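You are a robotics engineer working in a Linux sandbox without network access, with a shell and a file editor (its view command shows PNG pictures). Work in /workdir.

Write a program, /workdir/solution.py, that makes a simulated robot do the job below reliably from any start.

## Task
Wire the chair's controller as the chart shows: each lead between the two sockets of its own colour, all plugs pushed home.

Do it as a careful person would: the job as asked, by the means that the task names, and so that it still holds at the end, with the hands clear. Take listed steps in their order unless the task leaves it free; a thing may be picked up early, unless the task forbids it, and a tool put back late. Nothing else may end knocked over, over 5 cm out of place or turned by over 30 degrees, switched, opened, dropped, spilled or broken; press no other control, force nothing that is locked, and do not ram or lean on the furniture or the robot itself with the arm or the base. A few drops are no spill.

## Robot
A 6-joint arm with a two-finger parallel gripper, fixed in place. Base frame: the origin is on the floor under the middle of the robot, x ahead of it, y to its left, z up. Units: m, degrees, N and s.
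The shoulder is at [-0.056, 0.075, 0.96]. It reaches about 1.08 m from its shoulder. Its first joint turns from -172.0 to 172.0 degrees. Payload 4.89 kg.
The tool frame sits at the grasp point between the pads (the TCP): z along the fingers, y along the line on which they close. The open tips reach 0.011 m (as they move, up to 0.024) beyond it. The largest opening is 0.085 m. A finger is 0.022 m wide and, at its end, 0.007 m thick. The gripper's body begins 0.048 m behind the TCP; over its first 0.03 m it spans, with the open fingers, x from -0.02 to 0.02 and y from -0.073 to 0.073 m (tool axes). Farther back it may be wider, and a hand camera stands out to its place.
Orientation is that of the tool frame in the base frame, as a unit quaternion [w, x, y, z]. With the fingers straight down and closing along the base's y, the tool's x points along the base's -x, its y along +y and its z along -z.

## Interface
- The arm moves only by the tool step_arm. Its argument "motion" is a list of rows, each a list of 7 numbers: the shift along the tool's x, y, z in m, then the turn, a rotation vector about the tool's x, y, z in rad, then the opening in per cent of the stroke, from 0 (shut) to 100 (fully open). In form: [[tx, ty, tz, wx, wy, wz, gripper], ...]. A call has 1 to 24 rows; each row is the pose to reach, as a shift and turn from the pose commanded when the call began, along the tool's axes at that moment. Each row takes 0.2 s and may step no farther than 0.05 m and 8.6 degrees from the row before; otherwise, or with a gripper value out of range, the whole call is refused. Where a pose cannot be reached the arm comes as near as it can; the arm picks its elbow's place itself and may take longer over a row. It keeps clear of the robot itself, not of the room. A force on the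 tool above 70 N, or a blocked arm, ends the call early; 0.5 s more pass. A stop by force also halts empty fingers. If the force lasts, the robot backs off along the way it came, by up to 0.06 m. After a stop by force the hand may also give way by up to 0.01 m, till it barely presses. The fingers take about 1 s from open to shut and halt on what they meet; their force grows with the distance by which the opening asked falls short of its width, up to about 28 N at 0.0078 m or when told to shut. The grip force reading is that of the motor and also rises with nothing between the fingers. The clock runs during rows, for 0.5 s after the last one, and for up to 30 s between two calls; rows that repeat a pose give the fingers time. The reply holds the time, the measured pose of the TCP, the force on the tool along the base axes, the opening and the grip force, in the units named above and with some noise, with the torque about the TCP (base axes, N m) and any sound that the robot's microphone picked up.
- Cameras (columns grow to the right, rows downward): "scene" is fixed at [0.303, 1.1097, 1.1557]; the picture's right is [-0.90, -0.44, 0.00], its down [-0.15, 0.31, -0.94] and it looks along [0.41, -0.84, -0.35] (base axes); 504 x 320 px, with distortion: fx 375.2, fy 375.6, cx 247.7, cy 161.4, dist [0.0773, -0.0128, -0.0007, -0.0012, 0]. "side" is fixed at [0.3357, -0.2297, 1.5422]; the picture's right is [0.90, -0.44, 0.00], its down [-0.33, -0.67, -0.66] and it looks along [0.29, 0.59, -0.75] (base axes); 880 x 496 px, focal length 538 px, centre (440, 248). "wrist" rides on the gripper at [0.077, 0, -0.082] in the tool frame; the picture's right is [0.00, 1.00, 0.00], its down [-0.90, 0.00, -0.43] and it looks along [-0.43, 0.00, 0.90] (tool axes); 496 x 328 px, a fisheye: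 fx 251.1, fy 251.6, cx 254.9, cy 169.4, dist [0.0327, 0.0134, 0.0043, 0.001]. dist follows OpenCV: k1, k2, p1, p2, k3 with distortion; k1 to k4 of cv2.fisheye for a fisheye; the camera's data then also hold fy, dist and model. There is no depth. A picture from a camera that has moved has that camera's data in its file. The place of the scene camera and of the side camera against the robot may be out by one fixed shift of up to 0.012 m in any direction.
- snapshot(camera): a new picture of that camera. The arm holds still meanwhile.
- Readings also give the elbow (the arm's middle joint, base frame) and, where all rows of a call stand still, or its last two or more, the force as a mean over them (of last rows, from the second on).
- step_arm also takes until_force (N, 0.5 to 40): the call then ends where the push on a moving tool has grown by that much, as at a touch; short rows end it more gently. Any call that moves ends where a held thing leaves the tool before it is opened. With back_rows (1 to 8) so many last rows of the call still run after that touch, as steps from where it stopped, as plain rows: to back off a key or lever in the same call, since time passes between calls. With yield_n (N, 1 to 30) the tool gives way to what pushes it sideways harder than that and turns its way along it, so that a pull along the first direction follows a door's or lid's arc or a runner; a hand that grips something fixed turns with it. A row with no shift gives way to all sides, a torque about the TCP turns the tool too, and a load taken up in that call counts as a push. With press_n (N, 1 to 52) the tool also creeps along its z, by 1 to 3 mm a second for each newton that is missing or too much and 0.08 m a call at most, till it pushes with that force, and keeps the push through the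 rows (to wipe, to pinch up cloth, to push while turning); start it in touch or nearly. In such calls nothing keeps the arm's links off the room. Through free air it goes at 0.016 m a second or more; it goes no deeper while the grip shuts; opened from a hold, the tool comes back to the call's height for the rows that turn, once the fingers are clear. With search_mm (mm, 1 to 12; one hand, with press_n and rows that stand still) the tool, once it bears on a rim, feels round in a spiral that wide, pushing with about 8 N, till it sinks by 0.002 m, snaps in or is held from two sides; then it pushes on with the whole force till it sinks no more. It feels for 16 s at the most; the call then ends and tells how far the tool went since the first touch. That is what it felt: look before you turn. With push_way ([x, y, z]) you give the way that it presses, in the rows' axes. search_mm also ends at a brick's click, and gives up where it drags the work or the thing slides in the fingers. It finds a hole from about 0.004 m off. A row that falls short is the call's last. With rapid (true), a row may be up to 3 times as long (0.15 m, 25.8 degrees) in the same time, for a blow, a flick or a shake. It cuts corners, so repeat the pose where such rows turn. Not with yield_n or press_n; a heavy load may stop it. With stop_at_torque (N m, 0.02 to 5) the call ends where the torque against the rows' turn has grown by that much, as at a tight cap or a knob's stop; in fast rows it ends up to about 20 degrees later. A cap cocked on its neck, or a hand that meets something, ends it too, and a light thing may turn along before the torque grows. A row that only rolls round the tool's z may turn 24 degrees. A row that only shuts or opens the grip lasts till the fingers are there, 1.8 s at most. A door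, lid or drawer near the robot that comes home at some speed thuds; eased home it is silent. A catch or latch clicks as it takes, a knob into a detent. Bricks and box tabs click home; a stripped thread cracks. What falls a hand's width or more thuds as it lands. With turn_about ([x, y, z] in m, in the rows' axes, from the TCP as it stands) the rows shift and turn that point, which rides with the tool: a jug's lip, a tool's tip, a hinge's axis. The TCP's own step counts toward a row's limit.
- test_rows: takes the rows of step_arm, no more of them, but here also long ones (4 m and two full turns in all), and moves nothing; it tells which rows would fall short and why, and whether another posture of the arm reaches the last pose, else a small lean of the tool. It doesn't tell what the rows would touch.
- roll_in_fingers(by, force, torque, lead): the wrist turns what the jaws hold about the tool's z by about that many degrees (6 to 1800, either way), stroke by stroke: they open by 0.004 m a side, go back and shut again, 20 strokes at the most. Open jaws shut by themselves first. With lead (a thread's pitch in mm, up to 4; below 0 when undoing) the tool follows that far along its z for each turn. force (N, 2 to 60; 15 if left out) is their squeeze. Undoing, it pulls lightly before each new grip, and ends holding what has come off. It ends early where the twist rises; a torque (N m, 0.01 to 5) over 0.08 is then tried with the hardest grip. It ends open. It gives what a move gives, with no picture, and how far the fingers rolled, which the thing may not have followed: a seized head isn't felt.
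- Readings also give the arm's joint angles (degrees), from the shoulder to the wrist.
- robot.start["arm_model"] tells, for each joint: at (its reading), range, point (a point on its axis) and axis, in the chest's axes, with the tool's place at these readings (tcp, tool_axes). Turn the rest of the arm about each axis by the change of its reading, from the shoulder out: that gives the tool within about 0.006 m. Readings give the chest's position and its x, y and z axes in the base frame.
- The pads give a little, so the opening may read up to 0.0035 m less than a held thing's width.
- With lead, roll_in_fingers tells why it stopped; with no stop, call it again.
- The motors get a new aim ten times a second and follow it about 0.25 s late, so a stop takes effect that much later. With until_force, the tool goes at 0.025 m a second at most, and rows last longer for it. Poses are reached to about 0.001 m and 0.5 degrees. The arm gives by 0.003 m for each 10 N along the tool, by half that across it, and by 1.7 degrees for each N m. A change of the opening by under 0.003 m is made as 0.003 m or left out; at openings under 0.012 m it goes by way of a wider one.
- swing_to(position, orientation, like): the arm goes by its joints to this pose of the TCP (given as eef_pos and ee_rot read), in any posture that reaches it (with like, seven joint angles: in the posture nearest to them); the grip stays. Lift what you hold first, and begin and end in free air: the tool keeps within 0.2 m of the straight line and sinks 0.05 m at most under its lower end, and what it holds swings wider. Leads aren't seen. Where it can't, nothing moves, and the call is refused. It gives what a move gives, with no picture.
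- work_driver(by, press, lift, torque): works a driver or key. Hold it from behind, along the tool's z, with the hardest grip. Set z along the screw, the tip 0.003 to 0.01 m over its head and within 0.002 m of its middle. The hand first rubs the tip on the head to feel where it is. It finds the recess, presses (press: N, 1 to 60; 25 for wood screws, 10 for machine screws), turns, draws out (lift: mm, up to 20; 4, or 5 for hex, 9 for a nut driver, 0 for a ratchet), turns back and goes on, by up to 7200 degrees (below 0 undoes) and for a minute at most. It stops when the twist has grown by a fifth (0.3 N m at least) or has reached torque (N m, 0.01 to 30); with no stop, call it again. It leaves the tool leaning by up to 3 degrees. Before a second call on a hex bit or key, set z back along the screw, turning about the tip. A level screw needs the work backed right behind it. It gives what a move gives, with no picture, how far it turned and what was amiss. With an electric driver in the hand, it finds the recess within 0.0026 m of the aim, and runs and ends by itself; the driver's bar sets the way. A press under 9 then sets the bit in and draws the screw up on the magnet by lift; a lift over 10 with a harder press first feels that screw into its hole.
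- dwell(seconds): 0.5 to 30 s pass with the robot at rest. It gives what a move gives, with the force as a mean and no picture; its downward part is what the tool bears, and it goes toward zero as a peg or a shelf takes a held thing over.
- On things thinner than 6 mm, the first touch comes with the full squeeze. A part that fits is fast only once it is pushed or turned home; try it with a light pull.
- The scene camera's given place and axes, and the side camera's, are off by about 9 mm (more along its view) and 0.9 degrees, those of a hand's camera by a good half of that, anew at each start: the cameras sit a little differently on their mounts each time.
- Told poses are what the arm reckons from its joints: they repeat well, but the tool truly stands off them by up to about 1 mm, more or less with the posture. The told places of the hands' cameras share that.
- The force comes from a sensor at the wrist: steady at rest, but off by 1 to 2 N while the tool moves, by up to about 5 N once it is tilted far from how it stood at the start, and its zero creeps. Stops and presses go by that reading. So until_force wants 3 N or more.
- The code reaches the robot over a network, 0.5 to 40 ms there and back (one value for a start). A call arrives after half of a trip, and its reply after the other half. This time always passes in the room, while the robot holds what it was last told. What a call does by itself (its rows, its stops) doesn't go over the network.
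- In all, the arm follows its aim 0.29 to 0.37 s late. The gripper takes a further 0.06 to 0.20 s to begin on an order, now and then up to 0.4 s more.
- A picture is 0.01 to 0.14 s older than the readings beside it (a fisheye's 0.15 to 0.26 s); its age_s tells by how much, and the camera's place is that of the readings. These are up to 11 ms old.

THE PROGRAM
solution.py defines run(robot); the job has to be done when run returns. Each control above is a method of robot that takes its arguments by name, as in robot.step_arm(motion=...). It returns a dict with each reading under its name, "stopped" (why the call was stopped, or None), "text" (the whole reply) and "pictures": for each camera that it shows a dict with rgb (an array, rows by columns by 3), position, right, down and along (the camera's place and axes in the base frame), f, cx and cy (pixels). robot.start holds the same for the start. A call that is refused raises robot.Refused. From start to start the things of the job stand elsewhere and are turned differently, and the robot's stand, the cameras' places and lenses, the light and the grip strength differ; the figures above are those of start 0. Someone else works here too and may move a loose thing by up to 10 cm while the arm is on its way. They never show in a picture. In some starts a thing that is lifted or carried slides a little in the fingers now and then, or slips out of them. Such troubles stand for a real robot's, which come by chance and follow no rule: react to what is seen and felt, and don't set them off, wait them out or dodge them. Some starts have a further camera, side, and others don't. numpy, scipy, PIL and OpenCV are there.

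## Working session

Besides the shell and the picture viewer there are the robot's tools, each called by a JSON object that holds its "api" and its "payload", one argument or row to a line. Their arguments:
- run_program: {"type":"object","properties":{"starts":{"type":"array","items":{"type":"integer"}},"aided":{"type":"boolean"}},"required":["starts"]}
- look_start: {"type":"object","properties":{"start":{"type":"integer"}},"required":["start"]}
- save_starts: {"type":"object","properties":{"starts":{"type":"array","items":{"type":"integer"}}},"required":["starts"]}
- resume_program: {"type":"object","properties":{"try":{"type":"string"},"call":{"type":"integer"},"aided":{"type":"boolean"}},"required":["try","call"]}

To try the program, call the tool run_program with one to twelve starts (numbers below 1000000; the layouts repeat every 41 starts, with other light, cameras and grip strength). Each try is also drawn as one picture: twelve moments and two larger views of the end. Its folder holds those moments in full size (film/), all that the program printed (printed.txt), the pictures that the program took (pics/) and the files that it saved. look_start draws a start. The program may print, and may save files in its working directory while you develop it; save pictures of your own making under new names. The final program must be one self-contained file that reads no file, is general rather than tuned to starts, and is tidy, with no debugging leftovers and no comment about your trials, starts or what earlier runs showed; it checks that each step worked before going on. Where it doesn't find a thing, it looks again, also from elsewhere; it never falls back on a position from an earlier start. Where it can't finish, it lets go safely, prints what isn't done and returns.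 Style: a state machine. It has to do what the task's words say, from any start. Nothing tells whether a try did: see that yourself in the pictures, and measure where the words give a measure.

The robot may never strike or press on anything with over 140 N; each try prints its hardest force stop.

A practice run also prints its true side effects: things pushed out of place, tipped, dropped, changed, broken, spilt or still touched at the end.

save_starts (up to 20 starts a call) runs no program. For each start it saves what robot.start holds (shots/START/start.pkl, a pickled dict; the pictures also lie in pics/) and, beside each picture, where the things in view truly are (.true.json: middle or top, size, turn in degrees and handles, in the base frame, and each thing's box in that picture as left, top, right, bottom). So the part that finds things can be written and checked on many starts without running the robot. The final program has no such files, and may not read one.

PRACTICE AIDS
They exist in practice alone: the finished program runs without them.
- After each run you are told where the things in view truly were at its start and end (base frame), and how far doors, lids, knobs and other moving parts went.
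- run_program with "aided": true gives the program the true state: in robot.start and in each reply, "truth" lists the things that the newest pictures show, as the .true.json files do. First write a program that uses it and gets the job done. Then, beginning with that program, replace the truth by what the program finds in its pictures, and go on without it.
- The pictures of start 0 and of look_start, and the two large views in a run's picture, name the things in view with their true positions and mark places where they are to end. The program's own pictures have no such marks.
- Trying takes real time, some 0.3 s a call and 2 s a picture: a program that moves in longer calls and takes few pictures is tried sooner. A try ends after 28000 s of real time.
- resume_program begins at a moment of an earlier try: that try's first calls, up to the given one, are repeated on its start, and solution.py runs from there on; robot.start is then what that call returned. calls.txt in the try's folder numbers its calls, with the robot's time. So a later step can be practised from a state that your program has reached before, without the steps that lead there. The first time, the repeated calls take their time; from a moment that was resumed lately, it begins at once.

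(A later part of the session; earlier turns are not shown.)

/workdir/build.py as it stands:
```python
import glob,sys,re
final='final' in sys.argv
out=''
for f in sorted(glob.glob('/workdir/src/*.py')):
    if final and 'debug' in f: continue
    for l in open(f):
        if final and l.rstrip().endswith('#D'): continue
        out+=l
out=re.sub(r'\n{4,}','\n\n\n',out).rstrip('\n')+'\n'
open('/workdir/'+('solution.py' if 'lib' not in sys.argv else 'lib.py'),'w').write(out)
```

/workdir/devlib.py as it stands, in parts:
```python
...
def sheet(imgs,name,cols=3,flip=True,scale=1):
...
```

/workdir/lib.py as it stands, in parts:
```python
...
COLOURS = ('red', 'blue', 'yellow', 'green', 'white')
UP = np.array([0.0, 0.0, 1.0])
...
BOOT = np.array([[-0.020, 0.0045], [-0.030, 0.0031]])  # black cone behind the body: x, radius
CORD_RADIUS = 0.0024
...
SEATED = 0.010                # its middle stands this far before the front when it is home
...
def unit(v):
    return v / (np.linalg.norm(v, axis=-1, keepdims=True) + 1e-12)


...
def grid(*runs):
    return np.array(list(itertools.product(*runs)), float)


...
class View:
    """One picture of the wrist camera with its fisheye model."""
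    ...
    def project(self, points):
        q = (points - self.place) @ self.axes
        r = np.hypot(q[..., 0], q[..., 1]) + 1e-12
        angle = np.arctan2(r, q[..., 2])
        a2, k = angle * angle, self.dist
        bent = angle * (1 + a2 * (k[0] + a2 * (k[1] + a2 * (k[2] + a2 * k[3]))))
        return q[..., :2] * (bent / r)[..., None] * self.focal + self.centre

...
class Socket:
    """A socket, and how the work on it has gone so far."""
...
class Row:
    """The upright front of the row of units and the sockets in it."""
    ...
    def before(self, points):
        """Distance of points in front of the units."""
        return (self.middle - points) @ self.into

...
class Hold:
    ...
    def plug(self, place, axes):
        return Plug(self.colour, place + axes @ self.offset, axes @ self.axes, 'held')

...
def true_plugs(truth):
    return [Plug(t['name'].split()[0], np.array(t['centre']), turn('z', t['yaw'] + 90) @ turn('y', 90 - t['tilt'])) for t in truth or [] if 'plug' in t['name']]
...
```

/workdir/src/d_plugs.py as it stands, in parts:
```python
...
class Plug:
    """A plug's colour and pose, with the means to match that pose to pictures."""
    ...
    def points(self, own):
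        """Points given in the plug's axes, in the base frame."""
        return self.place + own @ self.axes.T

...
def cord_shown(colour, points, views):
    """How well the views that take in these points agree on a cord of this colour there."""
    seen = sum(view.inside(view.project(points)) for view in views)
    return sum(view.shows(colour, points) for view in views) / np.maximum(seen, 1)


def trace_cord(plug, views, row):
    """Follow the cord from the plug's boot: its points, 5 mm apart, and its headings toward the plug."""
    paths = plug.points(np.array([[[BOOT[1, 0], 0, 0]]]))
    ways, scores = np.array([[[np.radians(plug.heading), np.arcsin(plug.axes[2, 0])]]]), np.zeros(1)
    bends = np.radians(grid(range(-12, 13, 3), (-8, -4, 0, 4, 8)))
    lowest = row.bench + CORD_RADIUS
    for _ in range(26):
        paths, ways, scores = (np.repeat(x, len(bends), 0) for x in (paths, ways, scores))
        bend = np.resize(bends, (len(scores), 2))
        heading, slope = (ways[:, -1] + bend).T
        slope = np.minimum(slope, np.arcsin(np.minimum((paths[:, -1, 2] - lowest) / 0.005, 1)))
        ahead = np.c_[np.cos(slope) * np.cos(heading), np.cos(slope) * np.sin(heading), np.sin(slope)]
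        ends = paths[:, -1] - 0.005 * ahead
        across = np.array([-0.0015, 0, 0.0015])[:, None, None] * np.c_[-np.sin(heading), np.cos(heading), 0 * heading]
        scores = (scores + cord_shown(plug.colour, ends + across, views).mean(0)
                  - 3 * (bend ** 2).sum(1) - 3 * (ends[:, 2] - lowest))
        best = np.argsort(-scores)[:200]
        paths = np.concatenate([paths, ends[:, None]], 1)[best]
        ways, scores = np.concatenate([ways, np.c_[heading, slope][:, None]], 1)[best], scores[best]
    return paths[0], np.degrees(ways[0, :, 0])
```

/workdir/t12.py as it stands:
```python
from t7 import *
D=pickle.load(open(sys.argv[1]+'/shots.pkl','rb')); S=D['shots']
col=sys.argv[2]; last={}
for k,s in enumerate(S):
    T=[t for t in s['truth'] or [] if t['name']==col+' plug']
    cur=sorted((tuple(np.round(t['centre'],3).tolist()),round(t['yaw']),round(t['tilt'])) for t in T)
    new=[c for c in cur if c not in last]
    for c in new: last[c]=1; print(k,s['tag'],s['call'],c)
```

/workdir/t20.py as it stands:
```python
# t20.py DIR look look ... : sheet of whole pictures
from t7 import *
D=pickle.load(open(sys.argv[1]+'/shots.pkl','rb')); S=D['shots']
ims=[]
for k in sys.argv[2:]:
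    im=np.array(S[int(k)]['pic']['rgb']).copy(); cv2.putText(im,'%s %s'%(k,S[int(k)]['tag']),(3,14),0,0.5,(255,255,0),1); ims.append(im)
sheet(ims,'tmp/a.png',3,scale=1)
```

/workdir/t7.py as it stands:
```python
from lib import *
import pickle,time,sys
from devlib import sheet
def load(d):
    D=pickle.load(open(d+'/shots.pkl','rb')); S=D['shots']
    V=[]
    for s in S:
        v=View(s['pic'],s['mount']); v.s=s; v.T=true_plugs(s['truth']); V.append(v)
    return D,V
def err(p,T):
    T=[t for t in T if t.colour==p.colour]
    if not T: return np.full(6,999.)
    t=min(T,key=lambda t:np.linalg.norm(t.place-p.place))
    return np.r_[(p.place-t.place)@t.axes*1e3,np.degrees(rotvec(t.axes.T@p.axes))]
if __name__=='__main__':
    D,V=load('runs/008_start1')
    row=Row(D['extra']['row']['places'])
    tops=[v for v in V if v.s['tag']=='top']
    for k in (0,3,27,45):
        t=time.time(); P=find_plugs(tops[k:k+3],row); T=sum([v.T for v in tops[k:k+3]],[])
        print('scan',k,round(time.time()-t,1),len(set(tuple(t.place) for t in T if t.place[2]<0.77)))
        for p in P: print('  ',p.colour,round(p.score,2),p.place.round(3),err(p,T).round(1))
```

View /workdir/tmp/a.png

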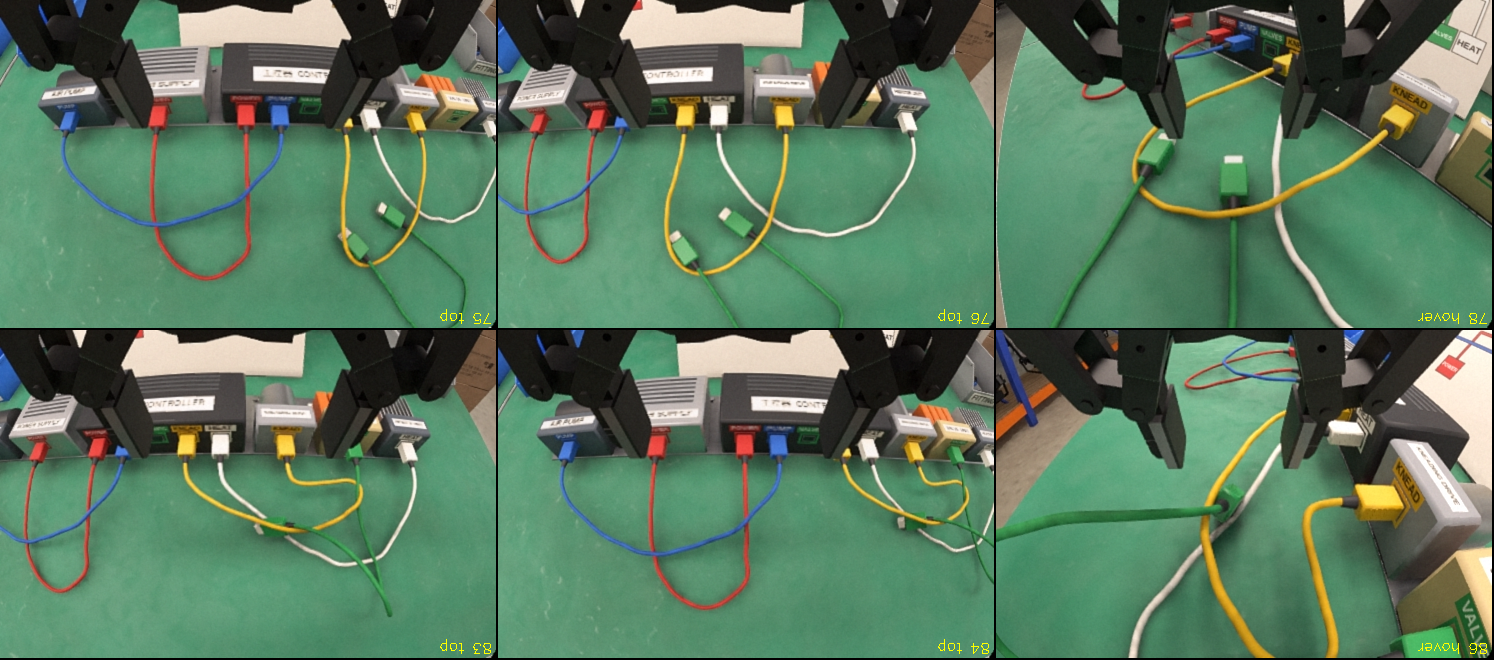

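```bash
cd /workdir && python3 t12.py runs/014_start19 green | tail -12 | cut -c1-150; grep -n '# seat\|# chosen\|FAIL\|pop\|push gap\|probe gap' runs/014_start19/log.txt | cut -c1-150 | sed -n '1,8p;28,70p'; grep 'look' runs/014_start19/log.txt | awk '{printf "%s:%s ",$2,$3}' | cut -c400-
```

```text
0 survey 2 ((0.812, 0.083, 0.747), -91, 90)
0 survey 2 ((0.814, 0.187, 0.747), -91, 90)
65 grip 231 ((0.812, 0.084, 0.747), -91, 90)
66 held 235 ((0.814, 0.187, 0.747), -92, 90)
66 held 235 ((0.834, 0.043, 0.782), -90, 90)
67 seat 243 ((0.85, 0.042, 0.782), -90, 90)
73 grip 260 ((0.814, 0.188, 0.747), -92, 90)
74 held 264 ((0.834, 0.301, 0.782), -90, 91)
75 seat 272 ((0.85, 0.301, 0.782), -90, 90)
90 top 326 ((0.848, 0.298, 0.782), -81, 90)
90 top 326 ((0.849, 0.044, 0.782), -97, 91)
96 top 348 ((0.848, 0.298, 0.782), -80, 90)
47:  # chosen yellow [0.7513 0.2438 0.7453] -2 to [0.8608 0.1372 0.7805]
71:  # probe gap 4.2539 set()
74:  # push gap 0.8471 {'snap'} [-27.9  -1.3   7. ]
82:  # seat yellow (0.86, np.float64(1.8), 'err [-1.   2.6 -0.4][-0.2  2.3 -0.3]')
83:  # FAIL inspect yellow
92:  # push gap -2.1828 set() [-26.9  -4.5   6.1]
100:  # seat yellow (0.84, np.float64(0.7), 'err [ 0.1  2.1 -1.4][-0.   1.3  0.1]')
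122:  # chosen yellow [0.7585 0.348  0.7453] 30 to [0.8602 0.2602 0.7806]
376:  # FAIL inspect red
385:  # push gap -1.2918 set() [-27.5  -8.5   5.6]
393:  # seat red (0.88, np.float64(1.0), 'err [-1.2  1.3 -0.5][-0.   1.9  0.1]')
410:  # chosen green [0.8121 0.0853 0.7452] 0 to [0.8611 0.0438 0.7805]
434:  # probe gap 4.198 set()
437:  # push gap -1.1329 {'snap'} [-28.4  -0.7   4.1]
445:  # seat green (0.91, np.float64(0.6), 'err [ 0.4  2.  -1.5][-0.2 -0.1  0.3]')
461:  # chosen green [0.8137 0.1894 0.7452] -2 to [0.8601 0.3022 0.7806]
485:  # probe gap 2.0453 {'snap'}
488:  # push gap 0.846 {'snap'} [-25.8  -3.1   5.4]
496:  # seat green (0.84, np.float64(0.4), 'err [-0.1  1.4 -1.3][-0.1  0.5  0. ]')
511:  # chosen white [0.7225 0.0137 0.7453] 19 to [ 0.8614 -0.0485  0.7805]
535:  # probe gap 1.7909 {'snap'}
538:  # push gap -0.2233 {'snap'} [-24.3   0.8   3.6]
546:  # seat white (0.88, np.float64(0.8), 'err [ 0.5  1.7 -1.4][-0.   0.9 -0.4]')
560:  # chosen white [0.7204 0.1424 0.7452] 18 to [0.8603 0.2182 0.7807]
581:  # FAIL pull_out white
595:  # chosen white [0.7125 0.1475 0.7453] 26 to [0.8603 0.2182 0.7807]
616:  # FAIL pull_out white
630:  # chosen white [0.7114 0.14   0.7453] 40 to [0.8603 0.2182 0.7807]
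651:  # FAIL pull_out white
665:  # chosen white [0.6826 0.1039 0.7453] 32 to [0.8603 0.2182 0.7807]
691:  # probe gap 3.6076 set()
694:  # push gap -1.1452 {'snap'} [-26.8  -0.4   4.4]
702:  # seat white (0.89, np.float64(0.6), 'err [-0.1  2.3 -1.2][-0.2  0.9  0.2]')
707:  # seat white (0.88, np.float64(0.8), 'err [ 0.5  1.8 -1.4][-0.1  1.5 -0.5]')
710:  # seat green None
713:  # seat green (0.75, np.float64(-0.4), 'err [ 2.2  1.8 -1.3][-0.1  2.9  3.3]')
716:  # seat yellow (0.85, np.float64(1.0), 'err [-0.2  2.3 -1.4][-0.1  1.6  0.2]')
719:  # seat white (0.87, np.float64(0.6), 'err [-0.1  2.6 -1.2][-0.1  0.8 -0.1]')
722:  # seat yellow (0.65, np.float64(0.3), 'err [ 0.2  2.3 -1.4][0.  0.7 0. ]')
725:  # seat green None
728:  # seat green (0.51, np.float64(-2.7), 'err [ 5.5  2.1 -1.5][-0.  -0.3 -9. ]')
731:  # seat blue (0.79, np.float64(1.3), 'err [-1.   1.8 -1.5][-0.3  0.3 -0.2]')
734:  # seat red (0.79, np.float64(-0.5), 'err [ 0.6  1.9 -1.5][-0.   0.2 -0.6]')
737:  # seat red (0.9, np.float64(1.0), 'err [-1.2  1.7 -0.5][-0.   1.9  0.1]')
740:  # seat blue (0.73, np.float64(1.1), 'err [-1.7  1.1 -1.5][-0.2  0.7  0.2]')
held 50:seat 51:top 52:top 53:top 54:top 55:hover 56:grip 57:held 58:seat 59:seat 60:top 61:top 62:top 63:top 64:hover 65:grip 66:held 67:seat 68:top 69:top 70:top 71:top 72:hover 73:grip 74:held 75:seat 76:top 77:top 78:top 79:top 80:hover 81:grip 82:held 83:seat 84:top 85:top 86:top 87:top 88:hover 89:cord 90:top 91:top 92:top 93:top 94:hover 95:cord 96:top 97:top 98:top 99:top 100:hover 101:cord 102:top 103:top 104:top 105:top 106:hover 107:grip 108:held 109:seat 110:seat 111:seat 112:seat 113:seat 114:seat 115:seat 116:seat 117:seat 118:seat 119:seat 120:seat 121:seat 
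```

```bash
cd /workdir && python3 t20.py runs/014_start19 88 89 91 103 112 116; sed -n '562,582p' runs/014_start19/log.txt | cut -c1-260
```

```text
    mv 311 t 483.9 [0.6967, 0.1348, 0.8661] err [-0.1  0.2  1.1] [ 0.  -0.1 -0.3] F [1.2 0.7 0.4] w 0.05  
    mv 312 t 485.2 [0.6967, 0.1346, 0.8316] err [-0.1 -0.   0.3] [-0.1  0.   0.1] F [1.3 0.4 0.5] w 0.05  
    look 88 hover call 313
  # hover (0.57, '[0.7215 0.1424 0.7454]', 'err [ 1.8  0.8 -1.6][0.3 0.3 0.7]')
  # grasp (np.float64(4.8), {'along': -0.005, 'lean': 20, 'yaw': 0, 'roll': 0, 'low': 0.31, 'high': 2.14})
STATE pull_out 485.2
  # pull 0.2777 {'k': 3, 'lean': 10, 'back': 0, 'cords': 0.0, 'between': 0.0}
  # way out [-0.0426 -0.0144  0.      0.    ]
    mv 314 t 487.6 [0.6761, 0.1243, 0.8265] err [-0.1  0.1 -0.1] [0.2 0.2 0.2] F [1.3 0.4 0. ] w 0.0158  
    mv 315 t 489.1 [0.6762, 0.124, 0.8185] err [ 0.  -0.2 -0.1] [-0.2 -0.1  0.2] F [1.  0.5 0.2] w 0.0158  
    mv 316 t 492.2 [0.6762, 0.124, 0.7654] err [ 0.  -0.2  1.8] [-0.2  0.1 -0.3] F [-0.1  0.2  4. ] w 0.0158 {'until_force': 5} 
  # short [ 0.0419 -0.2161  1.8226]
    mv 317 t 493.9 [0.6758, 0.1244, 0.7653] err [-0.4  0.4 -0.1] [0. 0. 0.] F [-1.4  1.7  4.9] w 0.004  
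    look 89 cord call 318
    mv 319 t 495.3 [0.6764, 0.1245, 0.7677] err [ 0.6  0.1 -1.6] [0. 0. 0.] F [1.4 0.5 0. ] w 0.004  
    mv 320 t 497.3 [0.6551, 0.1159, 0.7685] err [21.6  6.1  0.9] [ 0.3 -0.5 -0. ] F [4.6 0.6 0.3] w 0.004 {'until_force': 6} ["stopped in row 3: the force on the tool changed by as much as was asked; the commanded pose now lies on the row's line, as far along 
    mv 321 t 498.6 [0.6547, 0.1163, 0.7657] err [-0.4  0.4  0.2] [ 0.1 -0.1  0. ] F [4.3 0.8 1.5] w 0.004 {'until_force': 4} 
    mv 322 t 500.8 [0.6544, 0.116, 0.7657] err [-0.3 -0.3  0. ] [-0.1 -0.1 -0. ] F [1.8 0.5 0.2] w 0.0158  
    mv 323 t 502.5 [0.6544, 0.1167, 0.8144] err [ 0.   0.7 -1.3] [-0.2  0.4 -0. ] F [ 0.7  0.  -0.5] w 0.0158  
  # FAIL pull_out white
STATE scan 502.5
```

View /workdir/tmp/a.png

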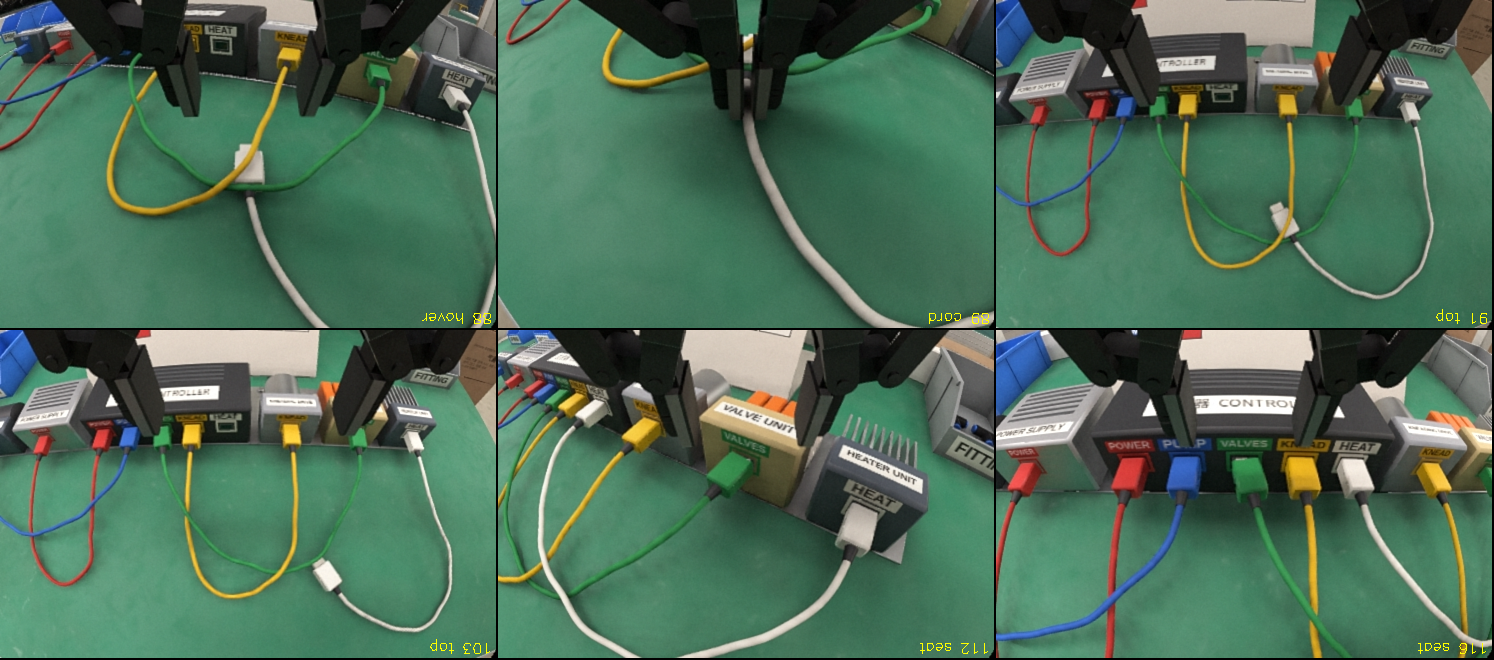

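```bash
cd /workdir && cat exp.sh; for r in 41 42; do grep -B9 -A1 'STATE put_down' runs/014_start$r/log.txt | grep -v 'STATE' | cut -c1-170 | sed 's/stopped in row.*/STOP/' ; done; grep -B8 -A2 'STATE lost' runs/014_start43/log.txt | cut -c1-220
```

```text
#!/bin/bash
# usage: exp.sh file  -> solution.py = lib + experiment
python3 build.py lib
cat lib.py $1 > solution.py
cat >> solution.py <<'E2'


def run(robot):
    try:
        experiment(robot)
    except Exception:
        import traceback; log(traceback.format_exc()); print('CRASH')
    dump()
E2
    mv 310 t 482.9 [0.6343, 0.6758, 0.7671] err [0. 0. 0.] [0. 0. 0.] F [0.9 0.4 1.3] w 0.02  
    look 92 grip call 311
    mv 312 t 486.1 [0.626, 0.6756, 0.8263] err [-0.3 -0.2 -0.7] [0. 0. 0.] F [ 1.1 -0.3  0.2] w 0.02 {'until_force': 6} 
    mv 313 t 491.9 [0.7536, 0.6846, 0.8267] err [-0.2 -0.1 -0.3] [-0.3  0.2 -0.1] F [-0.8  0.5 -0.2] w 0.02 {'until_force': 6} 
    mv 314 t 493.6 [0.7652, 0.6844, 0.802] err [ 0.4 -0.3 -0. ] [ 0.   0.1 -0. ] F [ 0.2 -0.1  0.7] w 0.02 {'until_force': 6} 
    look 93 held call 315
  # in hand 0.9301 [ 0.0444 -0.3742  0.2035] [-0.0294 -1.8489  0.0698] err [0.3 0.  0.7][ 0.   0.3 -0. ]
    look 94 putdown call 316
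--
    mv 338 t 533.5 [0.6274, 0.6754, 0.767] err [ 0.   0.  -0.1] [-0.   0.  -0.5] F [ 1.  -0.1  1.2] w 0.02  
    look 100 grip call 339
    mv 340 t 536.7 [0.6196, 0.676, 0.8271] err [0.2 0.6 0.1] [0. 0. 0.] F [1.1 0.1 0.4] w 0.02 {'until_force': 6} 
    mv 341 t 542.9 [0.7531, 0.6858, 0.8276] err [-0.6  1.1  0.6] [-0.2 -0.   0.4] F [-0.4  0.2  0.2] w 0.02 {'until_force': 6} 
    mv 342 t 544.7 [0.7653, 0.6836, 0.8015] err [ 0.6 -1.1 -0.5] [ 0.2 -0.2 -0.1] F [ 0.2 -0.2  0.7] w 0.02 {'until_force': 6} 
    look 101 held call 343
  # in hand 0.725 [ 0.1225 -0.5087  0.6717] [ 0.0239 -3.9589  0.0268] err [ 0.8 -0.9  1.8][ 0.2  0.8 -0.2]
    look 102 putdown call 344
    mv 304 t 461.5 [0.6645, 0.6999, 0.8228] err [-0.6 -0.1  0.1] [-0.3 -0.1 -0.4] F [1.7 1.4 2. ] w 0.028  
    mv 305 t 462.9 [0.666, 0.6997, 0.8227] err [ 0.9 -0.3  0.6] [-0.3 -0.   0.2] F [0.7 1.7 1.9] w 0.028  
    mv 306 t 466. [0.6652, 0.7005, 0.7666] err [ 0.1  0.5 -0.5] [ 0.3 -0.1  0.2] F [1.3 1.2 3.4] w 0.028 {'until_force': 5} 
  # short [ 0.0869  0.4601 -0.461 ]
    mv 307 t 467.7 [0.6652, 0.7004, 0.7666] err [ 0.  -0.1  0. ] [0. 0. 0.] F [1.2 1.2 3.3] w 0.02  
    look 91 grip call 308
    mv 309 t 470.8 [0.6569, 0.7006, 0.826] err [-0.3  0.2 -0.5] [0.1 0.  0.1] F [1.2 1.2 1.8] w 0.02 {'until_force': 6} 
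    mv 310 t 475.6 [0.7533, 0.6851, 0.8266] err [-0.5 -0.2  0.1] [-0.   0.2  0.1] F [ 1.1  0.6 -4.4] w 0.02 {'until_force': 6} ["STOP
    look 92 putdown call 311
    mv 270 t 409.6 [0.7125, 0.0144, 0.8238] err [-0.2 -0.7  0.1] [-0.2 -0.6 -0.2] F [ 0.3 -0.1  0.1] w 0.0281  
    mv 271 t 411. [0.7132, 0.0153, 0.8226] err [0.5 0.2 0.3] [-0.1  0.1 -0.3] F [0.3 0.3 0.3] w 0.0281  
    mv 272 t 414.1 [0.7124, 0.0149, 0.7669] err [-0.3 -0.2 -0.4] [-0.1  0.2  0.2] F [ 0.5 -0.4  1.1] w 0.0281 {'until_force': 5} 
  # short [-0.2644 -0.1563 -0.3874]
    mv 273 t 415.8 [0.7124, 0.0149, 0.767] err [0.  0.  0.1] [0. 0. 0.] F [ 0.6 -0.2  1.2] w 0.02  
    look 81 grip call 274
STATE carry 415.8
    mv 275 t 418.9 [0.7036, 0.0151, 0.8262] err [-0.8  0.2 -0.6] [ 0. -0. -0.] F [ 0.1 -0.7 -0.9] w 0. {'until_force': 6} ['stopped in row 3: the held thing left the tool; the commanded pose is now the measured one']
STATE lost 418.9
    look 82 lost call 276
    mv 277 t 420.8 [0.7036, 0.0151, 0.8263] err [0.  0.  0.1] [0. 0. 0.] F [-0.1 -1.  -1. ] w 0.03  
```

```bash
cd /workdir && python3 t20.py runs/014_start42 90 92 95; grep -A12 'STATE put_down' runs/014_start42/log.txt | cut -c1-150; grep -n "# grasp\|STOP\|stopped in row" runs/014_start42/log.txt | grep -v "force': 12\|force': 32" | cut -c1-170 | tail -4; grep "# grasp" runs/014_start41/log.txt | tail -4
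```

```text
STATE put_down 475.6
    look 92 putdown call 311
    mv 312 t 480.3 [0.6621, 0.6995, 0.8271] err [ 4.9 -0.9  0.6] [-0.  -0.3 -4.2] F [1.1 1.2 1.9] w 0.02 {'until_force': 6} ["stopped in row 11: the f
    mv 313 t 483.6 [0.6619, 0.6996, 0.7666] err [-0.2  0.1  0.4] [0.1 0.  0.2] F [1.2 1.1 4. ] w 0.02 {'until_force': 4} 
    mv 314 t 485.5 [0.6621, 0.6993, 0.7661] err [ 0.2 -0.3 -0.5] [0. 0. 0.] F [1.9 1.4 3.7] w 0.0296  
    mv 315 t 487.1 [0.6618, 0.6997, 0.8155] err [-0.3  0.4 -0.6] [-0.  -0.   0.1] F [0.8 1.4 1.6] w 0.03  
  # FAIL put_down blue
STATE scan 487.1
    mv 316 t 489.1 [0.6616, 0.6996, 0.8638] err [-0.2 -0.1  0.1] [ 0.   0.  -0.1] F [1.5 1.2 1.6] w 0.0848  
    mv 317 t 492.3 [0.6865, 0.6428, 0.9525] err [ 1.1  0.5 -0.1] [-0.4  0.   0.3] F [ 1.   0.  -0.3] w 0.0848  
    look 93 top call 318
    mv 319 t 494.4 [0.6853, 0.4419, 0.952] err [-0.2 -0.4 -0.6] [ 0.3 -0.1  0.1] F [0.1 0.3 0.4] w 0.0848  
    look 94 top call 320
552:  # grasp (np.float64(0.57), {'along': -0.005, 'lean': 37, 'yaw': 0, 'roll': 0, 'low': 0.0, 'high': 0.0})
562:    mv 310 t 475.6 [0.7533, 0.6851, 0.8266] err [-0.5 -0.2  0.1] [-0.   0.2  0.1] F [ 1.1  0.6 -4.4] w 0.02 {'until_force': 6} ["stopped in row 11: the force on the t
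565:    mv 312 t 480.3 [0.6621, 0.6995, 0.8271] err [ 4.9 -0.9  0.6] [-0.  -0.3 -4.2] F [1.1 1.2 1.9] w 0.02 {'until_force': 6} ["stopped in row 11: the force on the tool
589:  # grasp (np.float64(0.57), {'along': -0.005, 'lean': 37, 'yaw': 0, 'roll': 0, 'low': 0.0, 'high': 0.0})
  # grasp (np.float64(0.57), {'along': -0.005, 'lean': 37, 'yaw': 0, 'roll': 0, 'low': 0.0, 'high': 0.0})
  # grasp (np.float64(0.57), {'along': -0.005, 'lean': 37, 'yaw': 0, 'roll': 0, 'low': 0.0, 'high': 0.0})
  # grasp (np.float64(0.57), {'along': -0.005, 'lean': 37, 'yaw': 0, 'roll': 0, 'low': 0.0, 'high': 0.0})
  # grasp (np.float64(0.57), {'along': -0.005, 'lean': 37, 'yaw': 0, 'roll': 0, 'low': 0.0, 'high': 0.0})
```

View /workdir/tmp/a.png

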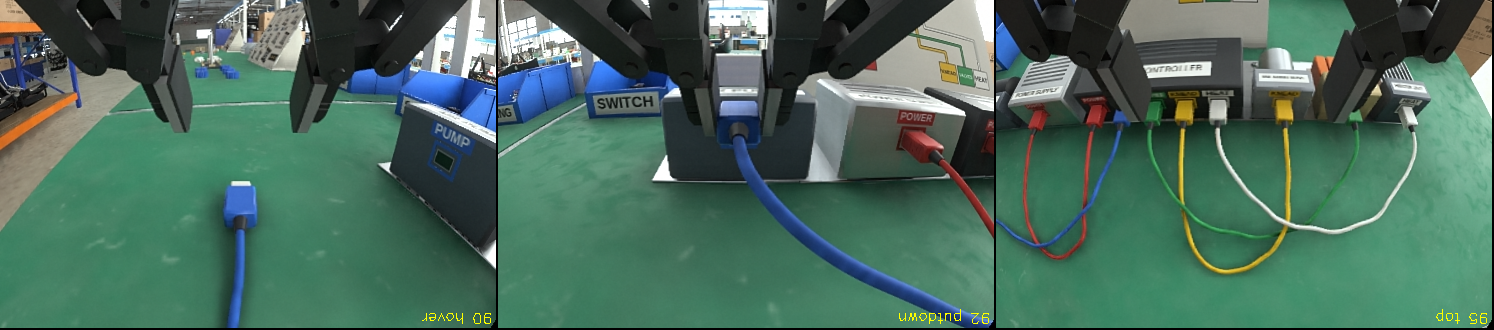

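```bash
cd /workdir && sed -n '545,551p;590,625p' runs/014_start42/log.txt | cut -c1-140
```

```text
  # option blue [0.6693 0.7189 0.7474] 79 -2.43 {'along': -0.005, 'lean': 37, 'yaw': 0, 'roll': 0, 'low': 0.0, 'high': 0.0} err [ 0.2 -1.3  
  # chosen blue [0.6693 0.7189 0.7474] 79 to [0.8104 0.6853 0.7826]
STATE approach 452.5
    mv 301 t 457.8 [0.6676, 0.6881, 0.867] err [ 4.  -0.3  3.2] [ 0.1  0.3 -0.3] F [1.1 1.2 2.5] w 0.05  
    mv 302 t 459.9 [0.6635, 0.6895, 0.8277] err [-0.1  1.1 -0.9] [ 0.4 -0.1  0.2] F [0.9 0.9 2.4] w 0.05  
    look 90 hover call 303
  # hover (0.97, '[0.6686 0.7187 0.7477]', 'err [-0.2 -0.6  0.7][-0.3 -0.2 -0.5]')
STATE take 506.1
    mv 328 t 507.7 [0.6622, 0.6985, 0.824] err [-0.4 -0.1  0.6] [ 0.2  0.2 -0.4] F [1.3 1.  2. ] w 0.028  
    mv 329 t 509.1 [0.6624, 0.6985, 0.8218] err [-0.2 -0.1 -0.1] [0.1 0.2 0.1] F [1.2 1.3 1.9] w 0.028  
    mv 330 t 512.2 [0.6632, 0.699, 0.7673] err [0.6 0.4 0.4] [-0.2 -0.1  0. ] F [1.5 1.4 1.7] w 0.028 {'until_force': 5} 
  # short [0.559  0.4141 0.3877]
    mv 331 t 513.6 [0.6632, 0.6989, 0.7674] err [ 0.  -0.1  0.1] [0. 0. 0.] F [1.6 1.4 2.2] w 0.02  
    look 98 grip call 332
STATE carry 513.6
    mv 333 t 516.8 [0.6552, 0.6979, 0.8274] err [-0. -1. -0.] [0. 0. 0.] F [1.4 1.8 1.5] w 0.02 {'until_force': 6} 
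    mv 334 t 521.4 [0.7542, 0.6858, 0.8279] err [0.3 0.5 0.3] [ 0.3 -0.   0.2] F [ 1.   0.  -3.7] w 0.02 {'until_force': 6} 
    mv 335 t 523.2 [0.7648, 0.6848, 0.8017] err [-0.1 -0.5 -0.9] [-0.2 -0.3  0.3] F [ 1.2  0.2 -4.1] w 0.02 {'until_force': 6} 
STATE align 523.2
    look 99 held call 336
  # in hand 0.9338 [ 0.0814 -0.2046  0.2787] [0.0213 0.8121 0.063 ] err [ 1.5 -0.4  1.1][-0.2  0.5 -0.6]
    mv 337 t 524.7 [0.7661, 0.6862, 0.8018] err [-0.5  0.7 -0.2] [ 0.1  0.2 -0.3] F [ 1.4  0.5 -3.9] w 0.02  
STATE insert 524.7
    mv 338 t 526.1 [0.7756, 0.6851, 0.8024] err [-8.  -0.4  0.4] [ 0.1  0.4 -0.4] F [ 4.  -0.4 -4.6] w 0.02 {'until_force': 12} ["stopped in
  # probe gap 6.0394 set()
STATE push 526.1
    mv 339 t 527.6 [0.7829, 0.6861, 0.8026] err [-9.7  1.   0.2] [-0.6  1.1  0. ] F [-25.8 -12.2  -0.1] w 0.02 {'until_force': 32} ['heard: 
  # push gap -0.8867 {'snap'} [-25.8 -12.2  -0.1]
STATE release 527.6
    mv 340 t 528.9 [0.7828, 0.686, 0.8025] err [ 3.7 -0.1 -0.1] [ 0.1 -0.1  0. ] F [-15.2  -8.9  -2.9] w 0.02  
    mv 341 t 531.4 [0.7828, 0.6859, 0.8025] err [ 0.  -0.1  0. ] [-0.  -0.1  0.1] F [ 0.4 -0.2 -3.9] w 0.03  
    mv 342 t 533.1 [0.787, 0.6856, 0.8517] err [ 4.2 -0.3 -0.8] [ 0.5 -0.6 -0.1] F [ 1.3  0.7 -4.1] w 0.03  
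STATE inspect 533.1
    mv 343 t 534.3 [0.7748, 0.6853, 0.8578] err [-0.6  0.   0.2] [-0.1 -0.2  0. ] F [ 1.3  0.2 -3.5] w 0.05  
    look 100 seat call 344
  # seat blue (0.72, np.float64(-0.3), 'err [ 0.7 -0.7  0.7][-0.2  0.6  0.5]')
STATE scan 534.3
STATE check_all 534.3
    mv 345 t 538.6 [0.7765, -0.0009, 0.8565] err [ 0.6 -0.4 -1.1] [-0.   0.1 -0. ] F [ 0.3  0.8 -0.9] w 0.05  
    look 101 seat call 346
  # seat white (0.92, np.float64(0.3), 'err [ 0.6 -0.5  0.7][-0.1 -0.2 -0.1]')
    mv 347 t 540.3 [0.7758, 0.092, 0.8575] err [-0.1  0.3 -0.1] [-0.   0.1 -0. ] F [ 0.5 -0.2 -1.4] w 0.05  
    look 102 seat call 348
```

```bash
cd /workdir
python3 - <<'EOF'
d='src/d_plugs.py'
s=open(d).read()
i=s.index('def trace_cord')
s=s[:i]+'''def trace_cord(plug, length, views, row):
    """Follow the cord from the plug's boot for this length, by a beam search; its points, a link apart."""
    paths, scores = plug.points(np.array([[[BOOT[1, 0] + LINK, 0, 0], [BOOT[1, 0], 0, 0]]])), np.zeros(1)
    bends = np.radians(grid(range(-16, 17, 4), range(-12, 13, 4)))
    lowest = row.bench + CORD_RADIUS
    for _ in range(round(length / LINK)):
        way = unit(paths[:, -1:] - paths[:, -2:-1])
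        side = unit(np.cross(UP, way))
        steps = unit(way + bends[:, :1] * side + bends[:, 1:] * np.cross(way, side))
        ends = paths[:, -1:] + LINK * steps
        ends[..., 2] = np.maximum(ends[..., 2], lowest)
        shown = np.mean([cord_shown(plug.colour, ends + off * side, views) for off in (-0.0015, 0, 0.0015)], 0)
        totals = (scores[:, None] + shown - 3 * (bends ** 2).sum(1) - 3 * (ends[..., 2] - lowest)).ravel()
        ends, steps = ends.reshape(-1, 3), steps.reshape(-1, 3)
        order = np.argsort(-totals)[:5000]
        _, distinct = np.unique(np.c_[ends[order] / 0.0015, steps[order] / 0.12].round(), axis=0, return_index=True)
        best = order[np.sort(distinct)[:400]]
        paths, scores = np.concatenate([paths[best // len(bends)], ends[best, None]], 1), totals[best]
    return paths[0, 1:]


'''
open('tmp/d_new.py','w').write('LINK=0.005\n'+s[i:])
EOF
cat > t21.py <<'EOF'
# trace from the seated partner in every scan that has a half-done lead
from t7 import *
import glob
exec(open('tmp/d_new.py').read())
def scans(d):
    D=pickle.load(open(d+'/shots.pkl','rb')); S=D['shots']
    row=Row(D['extra']['row']['places']); row.sockets=[Socket(c,p) for c,p in D['extra']['row']['sockets']]
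    k=0
    while k<len(S):
        if S[k]['tag']!='top': k+=1; continue
        j=k
        while j<len(S) and S[j]['tag']=='top': j+=1
        if j<len(S) and S[j]['tag']=='hover': j+=1
        T=sum([true_plugs(s['truth']) for s in S[k:j]],[])
        for s in row.sockets: s.filled=any(np.linalg.norm(t.place-s.place)<0.015 for t in T)
        for c in COLOURS:
            f=[s for s in row.sockets if s.colour==c and s.filled]
            L=[t for t in T if t.colour==c and row.before(t.place)>0.02]
            if len(f)==1 and L: yield k,row,f[0],L[0],[View(s['pic'],s['mount']) for s in S[k:j]]
        k=j
if __name__=='__main__':
  for a in sys.argv[1:]:
    for d in sorted(glob.glob('runs/'+a)):
        out=[]
        for n,(k,row,so,t,V) in enumerate(scans(d)):
            if n>7: break
            t0=time.time(); P=trace_cord(Plug(so.colour,so.place-SEATED*row.into,row.axes),0.40,V,row)
            e=np.linalg.norm(P-t.points(np.array([-0.03,0,0])),axis=1); 
            out.append('%d%s %d@%d'%(k,so.colour[0],e.min()*1e3,e.argmin()))
        print(d[5:],' | '.join(out),round(time.time()-t0,1))
EOF
time python3 t21.py '014*'
```

```text
014_start18 18r 2@79 | 34w 102@66 | 50y 5@78 | 66b 3@78 | 82g 43@80 | 87g 44@80 | 92g 43@80 | 97g 45@80 3.8
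014_start19 19y 4@79 | 35b 5@79 | 51r 3@79 | 68g 4@79 | 84w 2@79 | 90w 2@79 | 96w 4@79 | 102w 2@79 3.8
014_start41 18y 2@78 | 36r 1@79 | 55g 2@79 | 71w 4@79 | 87b 4@79 | 95b 4@79 | 103b 4@79 | 109b 4@79 3.5
014_start42 18y 2@78 | 34r 2@79 | 52g 3@78 | 68w 4@79 | 86b 4@78 | 93b 4@79 3.6
014_start43 20g 4@79 | 36y 3@78 | 52r 3@79 | 68b 5@79 | 91w 5@78 3.8
014_start44 36g 2@78 | 52y 3@78 | 68r 3@78 | 84w 4@79 | 100b 3@78 3.6
014_start45 18b 5@79 | 34g 136@53 | 50w 4@79 | 56w 3@79 | 72y 4@79 | 78y 3@78 | 94r 3@79 2.7
014_start46 18y 4@78 | 34r 4@79 | 50b 5@79 | 66w 4@80 | 88g 3@79 | 94g 5@79 2.7
real	3m3.052s
user	3m2.837s
sys	0m0.299s
```

```bash
cd /workdir && cat > t22.py <<'EOF'
from t21 import *
ims=[]
for a in sys.argv[1:]:
    d,k0=a.split(':')
    for k,row,so,t,V in scans('runs/'+d):
        if k!=int(k0): continue
        P=trace_cord(Plug(so.colour,so.place-SEATED*row.into,row.axes),0.395,V,row)
        print(a,np.round((P[::4,2]-row.bench)*1e3).astype(int), np.round(cord_shown(so.colour,P[None,::4],V)[0],1))
        V=sorted(V,key=lambda v:np.linalg.norm(v.place-P[40]))[:3]
        for v in V:
            im=v.image.astype(np.uint8).copy()
            for x in v.project(P): cv2.circle(im,tuple(x.round().astype(int).tolist()),1,(255,0,255),-1)
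            ims.append(im)
        break
sheet(ims,'tmp/a.png',3)
EOF
python3 t22.py 014_start18:34 014_start18:82 014_start45:34
```

```text
014_start18:34 [ 42  39  35  31  27  21  17  13   8   4   2   2   3  12  29  46  62  78
  96 114] [1.  1.  1.  1.  1.  1.  1.  1.  1.  1.  1.  1.  1.  0.9 0.9 0.5 0.5 0.3
 0.3 0.3]
014_start18:82 [42 39 33 28 23 18 11  8 12 21 36 53 69 81 86 83 77 67 56 44] [0.8 1.  0.6 0.8 1.  1.  1.  1.  1.  1.  1.  1.  1.  1.  1.  1.  1.  1.
 1.  1. ]
014_start45:34 [ 42  40  36  31  27  23  17  13   9   7   3   3  10  24  43  63  81  98
 115 130] [0.6 1.  1.  1.  1.  1.  1.  1.  1.  1.  1.  1.  1.  0.6 0.7 0.7 0.7 0.7
 0.7 0.5]
```

View /workdir/tmp/a.png

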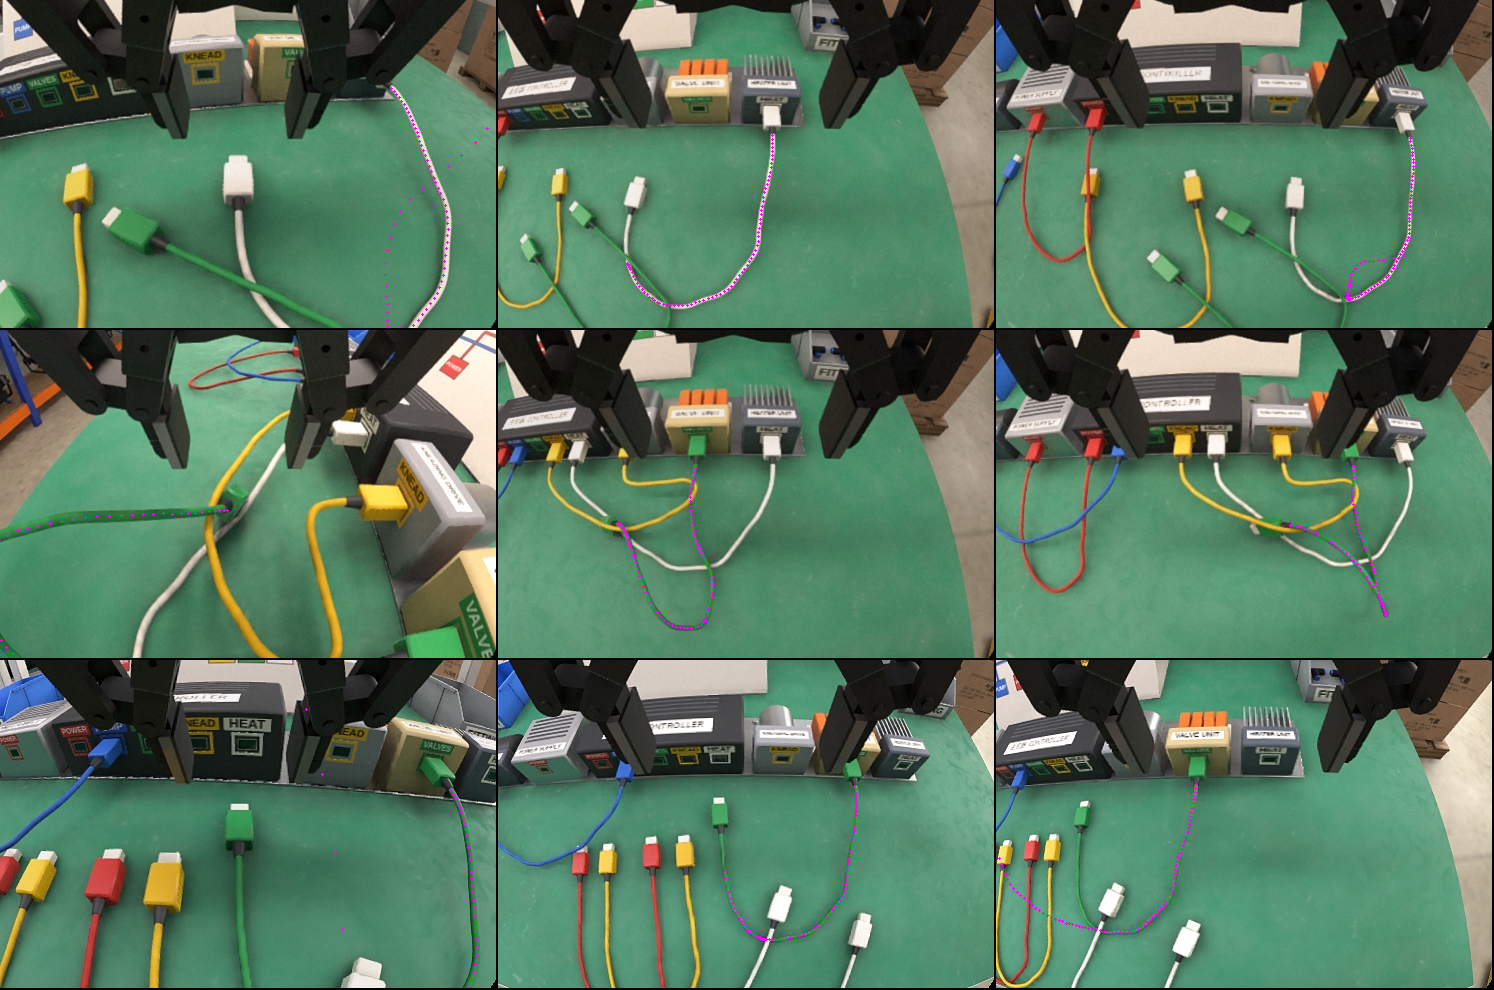

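```bash
cd /workdir && python3 - <<'EOF'
s=open('tmp/d_new.py').read()
s=s.replace('''        shown = np.mean([cord_shown(plug.colour, ends + off * side, views) for off in (-0.0015, 0, 0.0015)], 0)
''','''        shown = np.mean([cord_shown(plug.colour, ends + off * side, views) for off in (-0.0015, 0, 0.0015)], 0)
        shown -= 0.7 * cord_shown('bench', ends, views)
''').replace("ends[order] / 0.0015, steps[order] / 0.12","ends[order] / 0.002, steps[order] / 0.18").replace("[:5000]","[:8000]")
open('tmp/d_new.py','w').write(s)
EOF
sed -i 's/if n>7: break/if n>5: break/' t21.py; nproc; (for a in '014_start1*' '014_start4[123]' '014_start4[456]' '011_start[234]' '011_start[567]' '012_start1[012]' '012_start1[34]' '012_start[489]' '013*'; do OMP_NUM_THREADS=1 python3 t21.py "$a" & done; wait) | sed 's/ [0-5]@\(7[7-9]\|80\)//g'
```

```text
2
012_start13 18y | 34r | 52g | 68w | 84b 24.9
012_start14 18g | 34w | 50r | 66b | 88y | 94y 26.4
014_start18 18r | 34w 112@56 | 50y | 66b | 82g 45@80 | 87g 44@80 26.1
014_start19 19y | 35b | 51r | 68g | 84w | 90w 22.5
011_start2 17g | 37y | 51r | 65b | 79w 25.9
011_start3 17g | 31y | 45r | 59w | 73b 6@79 29.1
011_start4 17b | 31g 140@51 | 45w | 51w | 65y | 65g 17.8
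014_start44 36g | 52y | 68r | 84w | 100b 24.6
014_start45 18b | 34g | 50w | 56w 6@80 | 72y | 78y 27.6
014_start46 18y | 34r | 50b 6@79 | 66w 6@79 | 88g | 94g 16.1
012_start10 18w | 34g | 52y | 68r | 84b 24.9
012_start11 18y | 34r | 50g | 66w | 76w | 92b 27.6
012_start12 18y | 28y | 34y | 40y | 56r | 74g 15.3
014_start41 18y | 36r | 55g | 71w | 87b | 95b 26.3
014_start42 18y | 34r | 52g | 68w | 86b | 93b 22.4
014_start43 20g | 36y | 52r | 68b | 91w 15.6
012_start4 18b | 36g | 52w | 58w 6@79 | 76y | 82y 25.2
012_start8 18g | 37y | 53b | 69r | 75r | 91w 21.7
012_start9 18y | 34r | 41r | 57g | 73w | 81w 6@78 9.1
011_start5 17y | 31r | 45b | 59w | 79g | 85g 24.2
011_start6 17g | 31w | 37w | 44w | 58y | 72r 21.5
011_start7 17y | 24y | 40r | 54g | 68w | 82b 8.5
013_start15 47w 39@80 | 65y 162@17 | 81r | 97b | 119g | 125g 24.7
013_start16 45y | 51y 12@79 | 57y 12@79 | 65r | 65y 10@78 | 73y 12@79 22.4
013_start17 30w 144@66 | 35w 146@65 | 40w 143@65 | 46w 145@66 | 52w 141@66 | 58w 53@80 7.2
```

```bash
cd /workdir && sed -i 's/- 3 \* (ends\[..., 2\] - lowest)/- 5 * (ends[..., 2] - lowest)/' tmp/d_new.py && python3 t22.py 014_start18:34 011_start4:31 013_start17:30 013_start15:65
```

```text
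014_start18:34 [42 39 35 30 25 21 17 12  7  6  5  2  4  5  3  2  2  2  3  6] [1.  1.  1.  1.  1.  1.  1.  1.  1.  1.  1.  1.  1.  0.  1.  1.  1.  0.6
 1.  1. ]
011_start4:31 [42 39 35 30 26 21 16 12  8  4  2  2  2  3  3  2  2  2  2  3] [0.7 1.  1.  1.  1.  1.  1.  1.  1.  1.  1.  1.  0.7 1.  1.  1.  1.  1.
 1.  1. ]
013_start17:30 [42 42 40 34 27 19 10  2  4 13 28 45 57 58 48 32 14  2  7 22] [1.  1.  1.  1.  1.  1.  1.  1.  1.  1.  1.  1.  1.  1.  1.  1.  1.  1.
 1.  0.8]
013_start15:65 [42 41 45 40 25  8  3 14 33 48 51 41 23 10  2 10 28 41 40 28] [1.  1.  0.5 0.9 1.  0.7 0.9 0.7 1.  1.  0.6 0.7 1.  0.9 0.7 0.5 0.6 1.
 1.  1. ]
```

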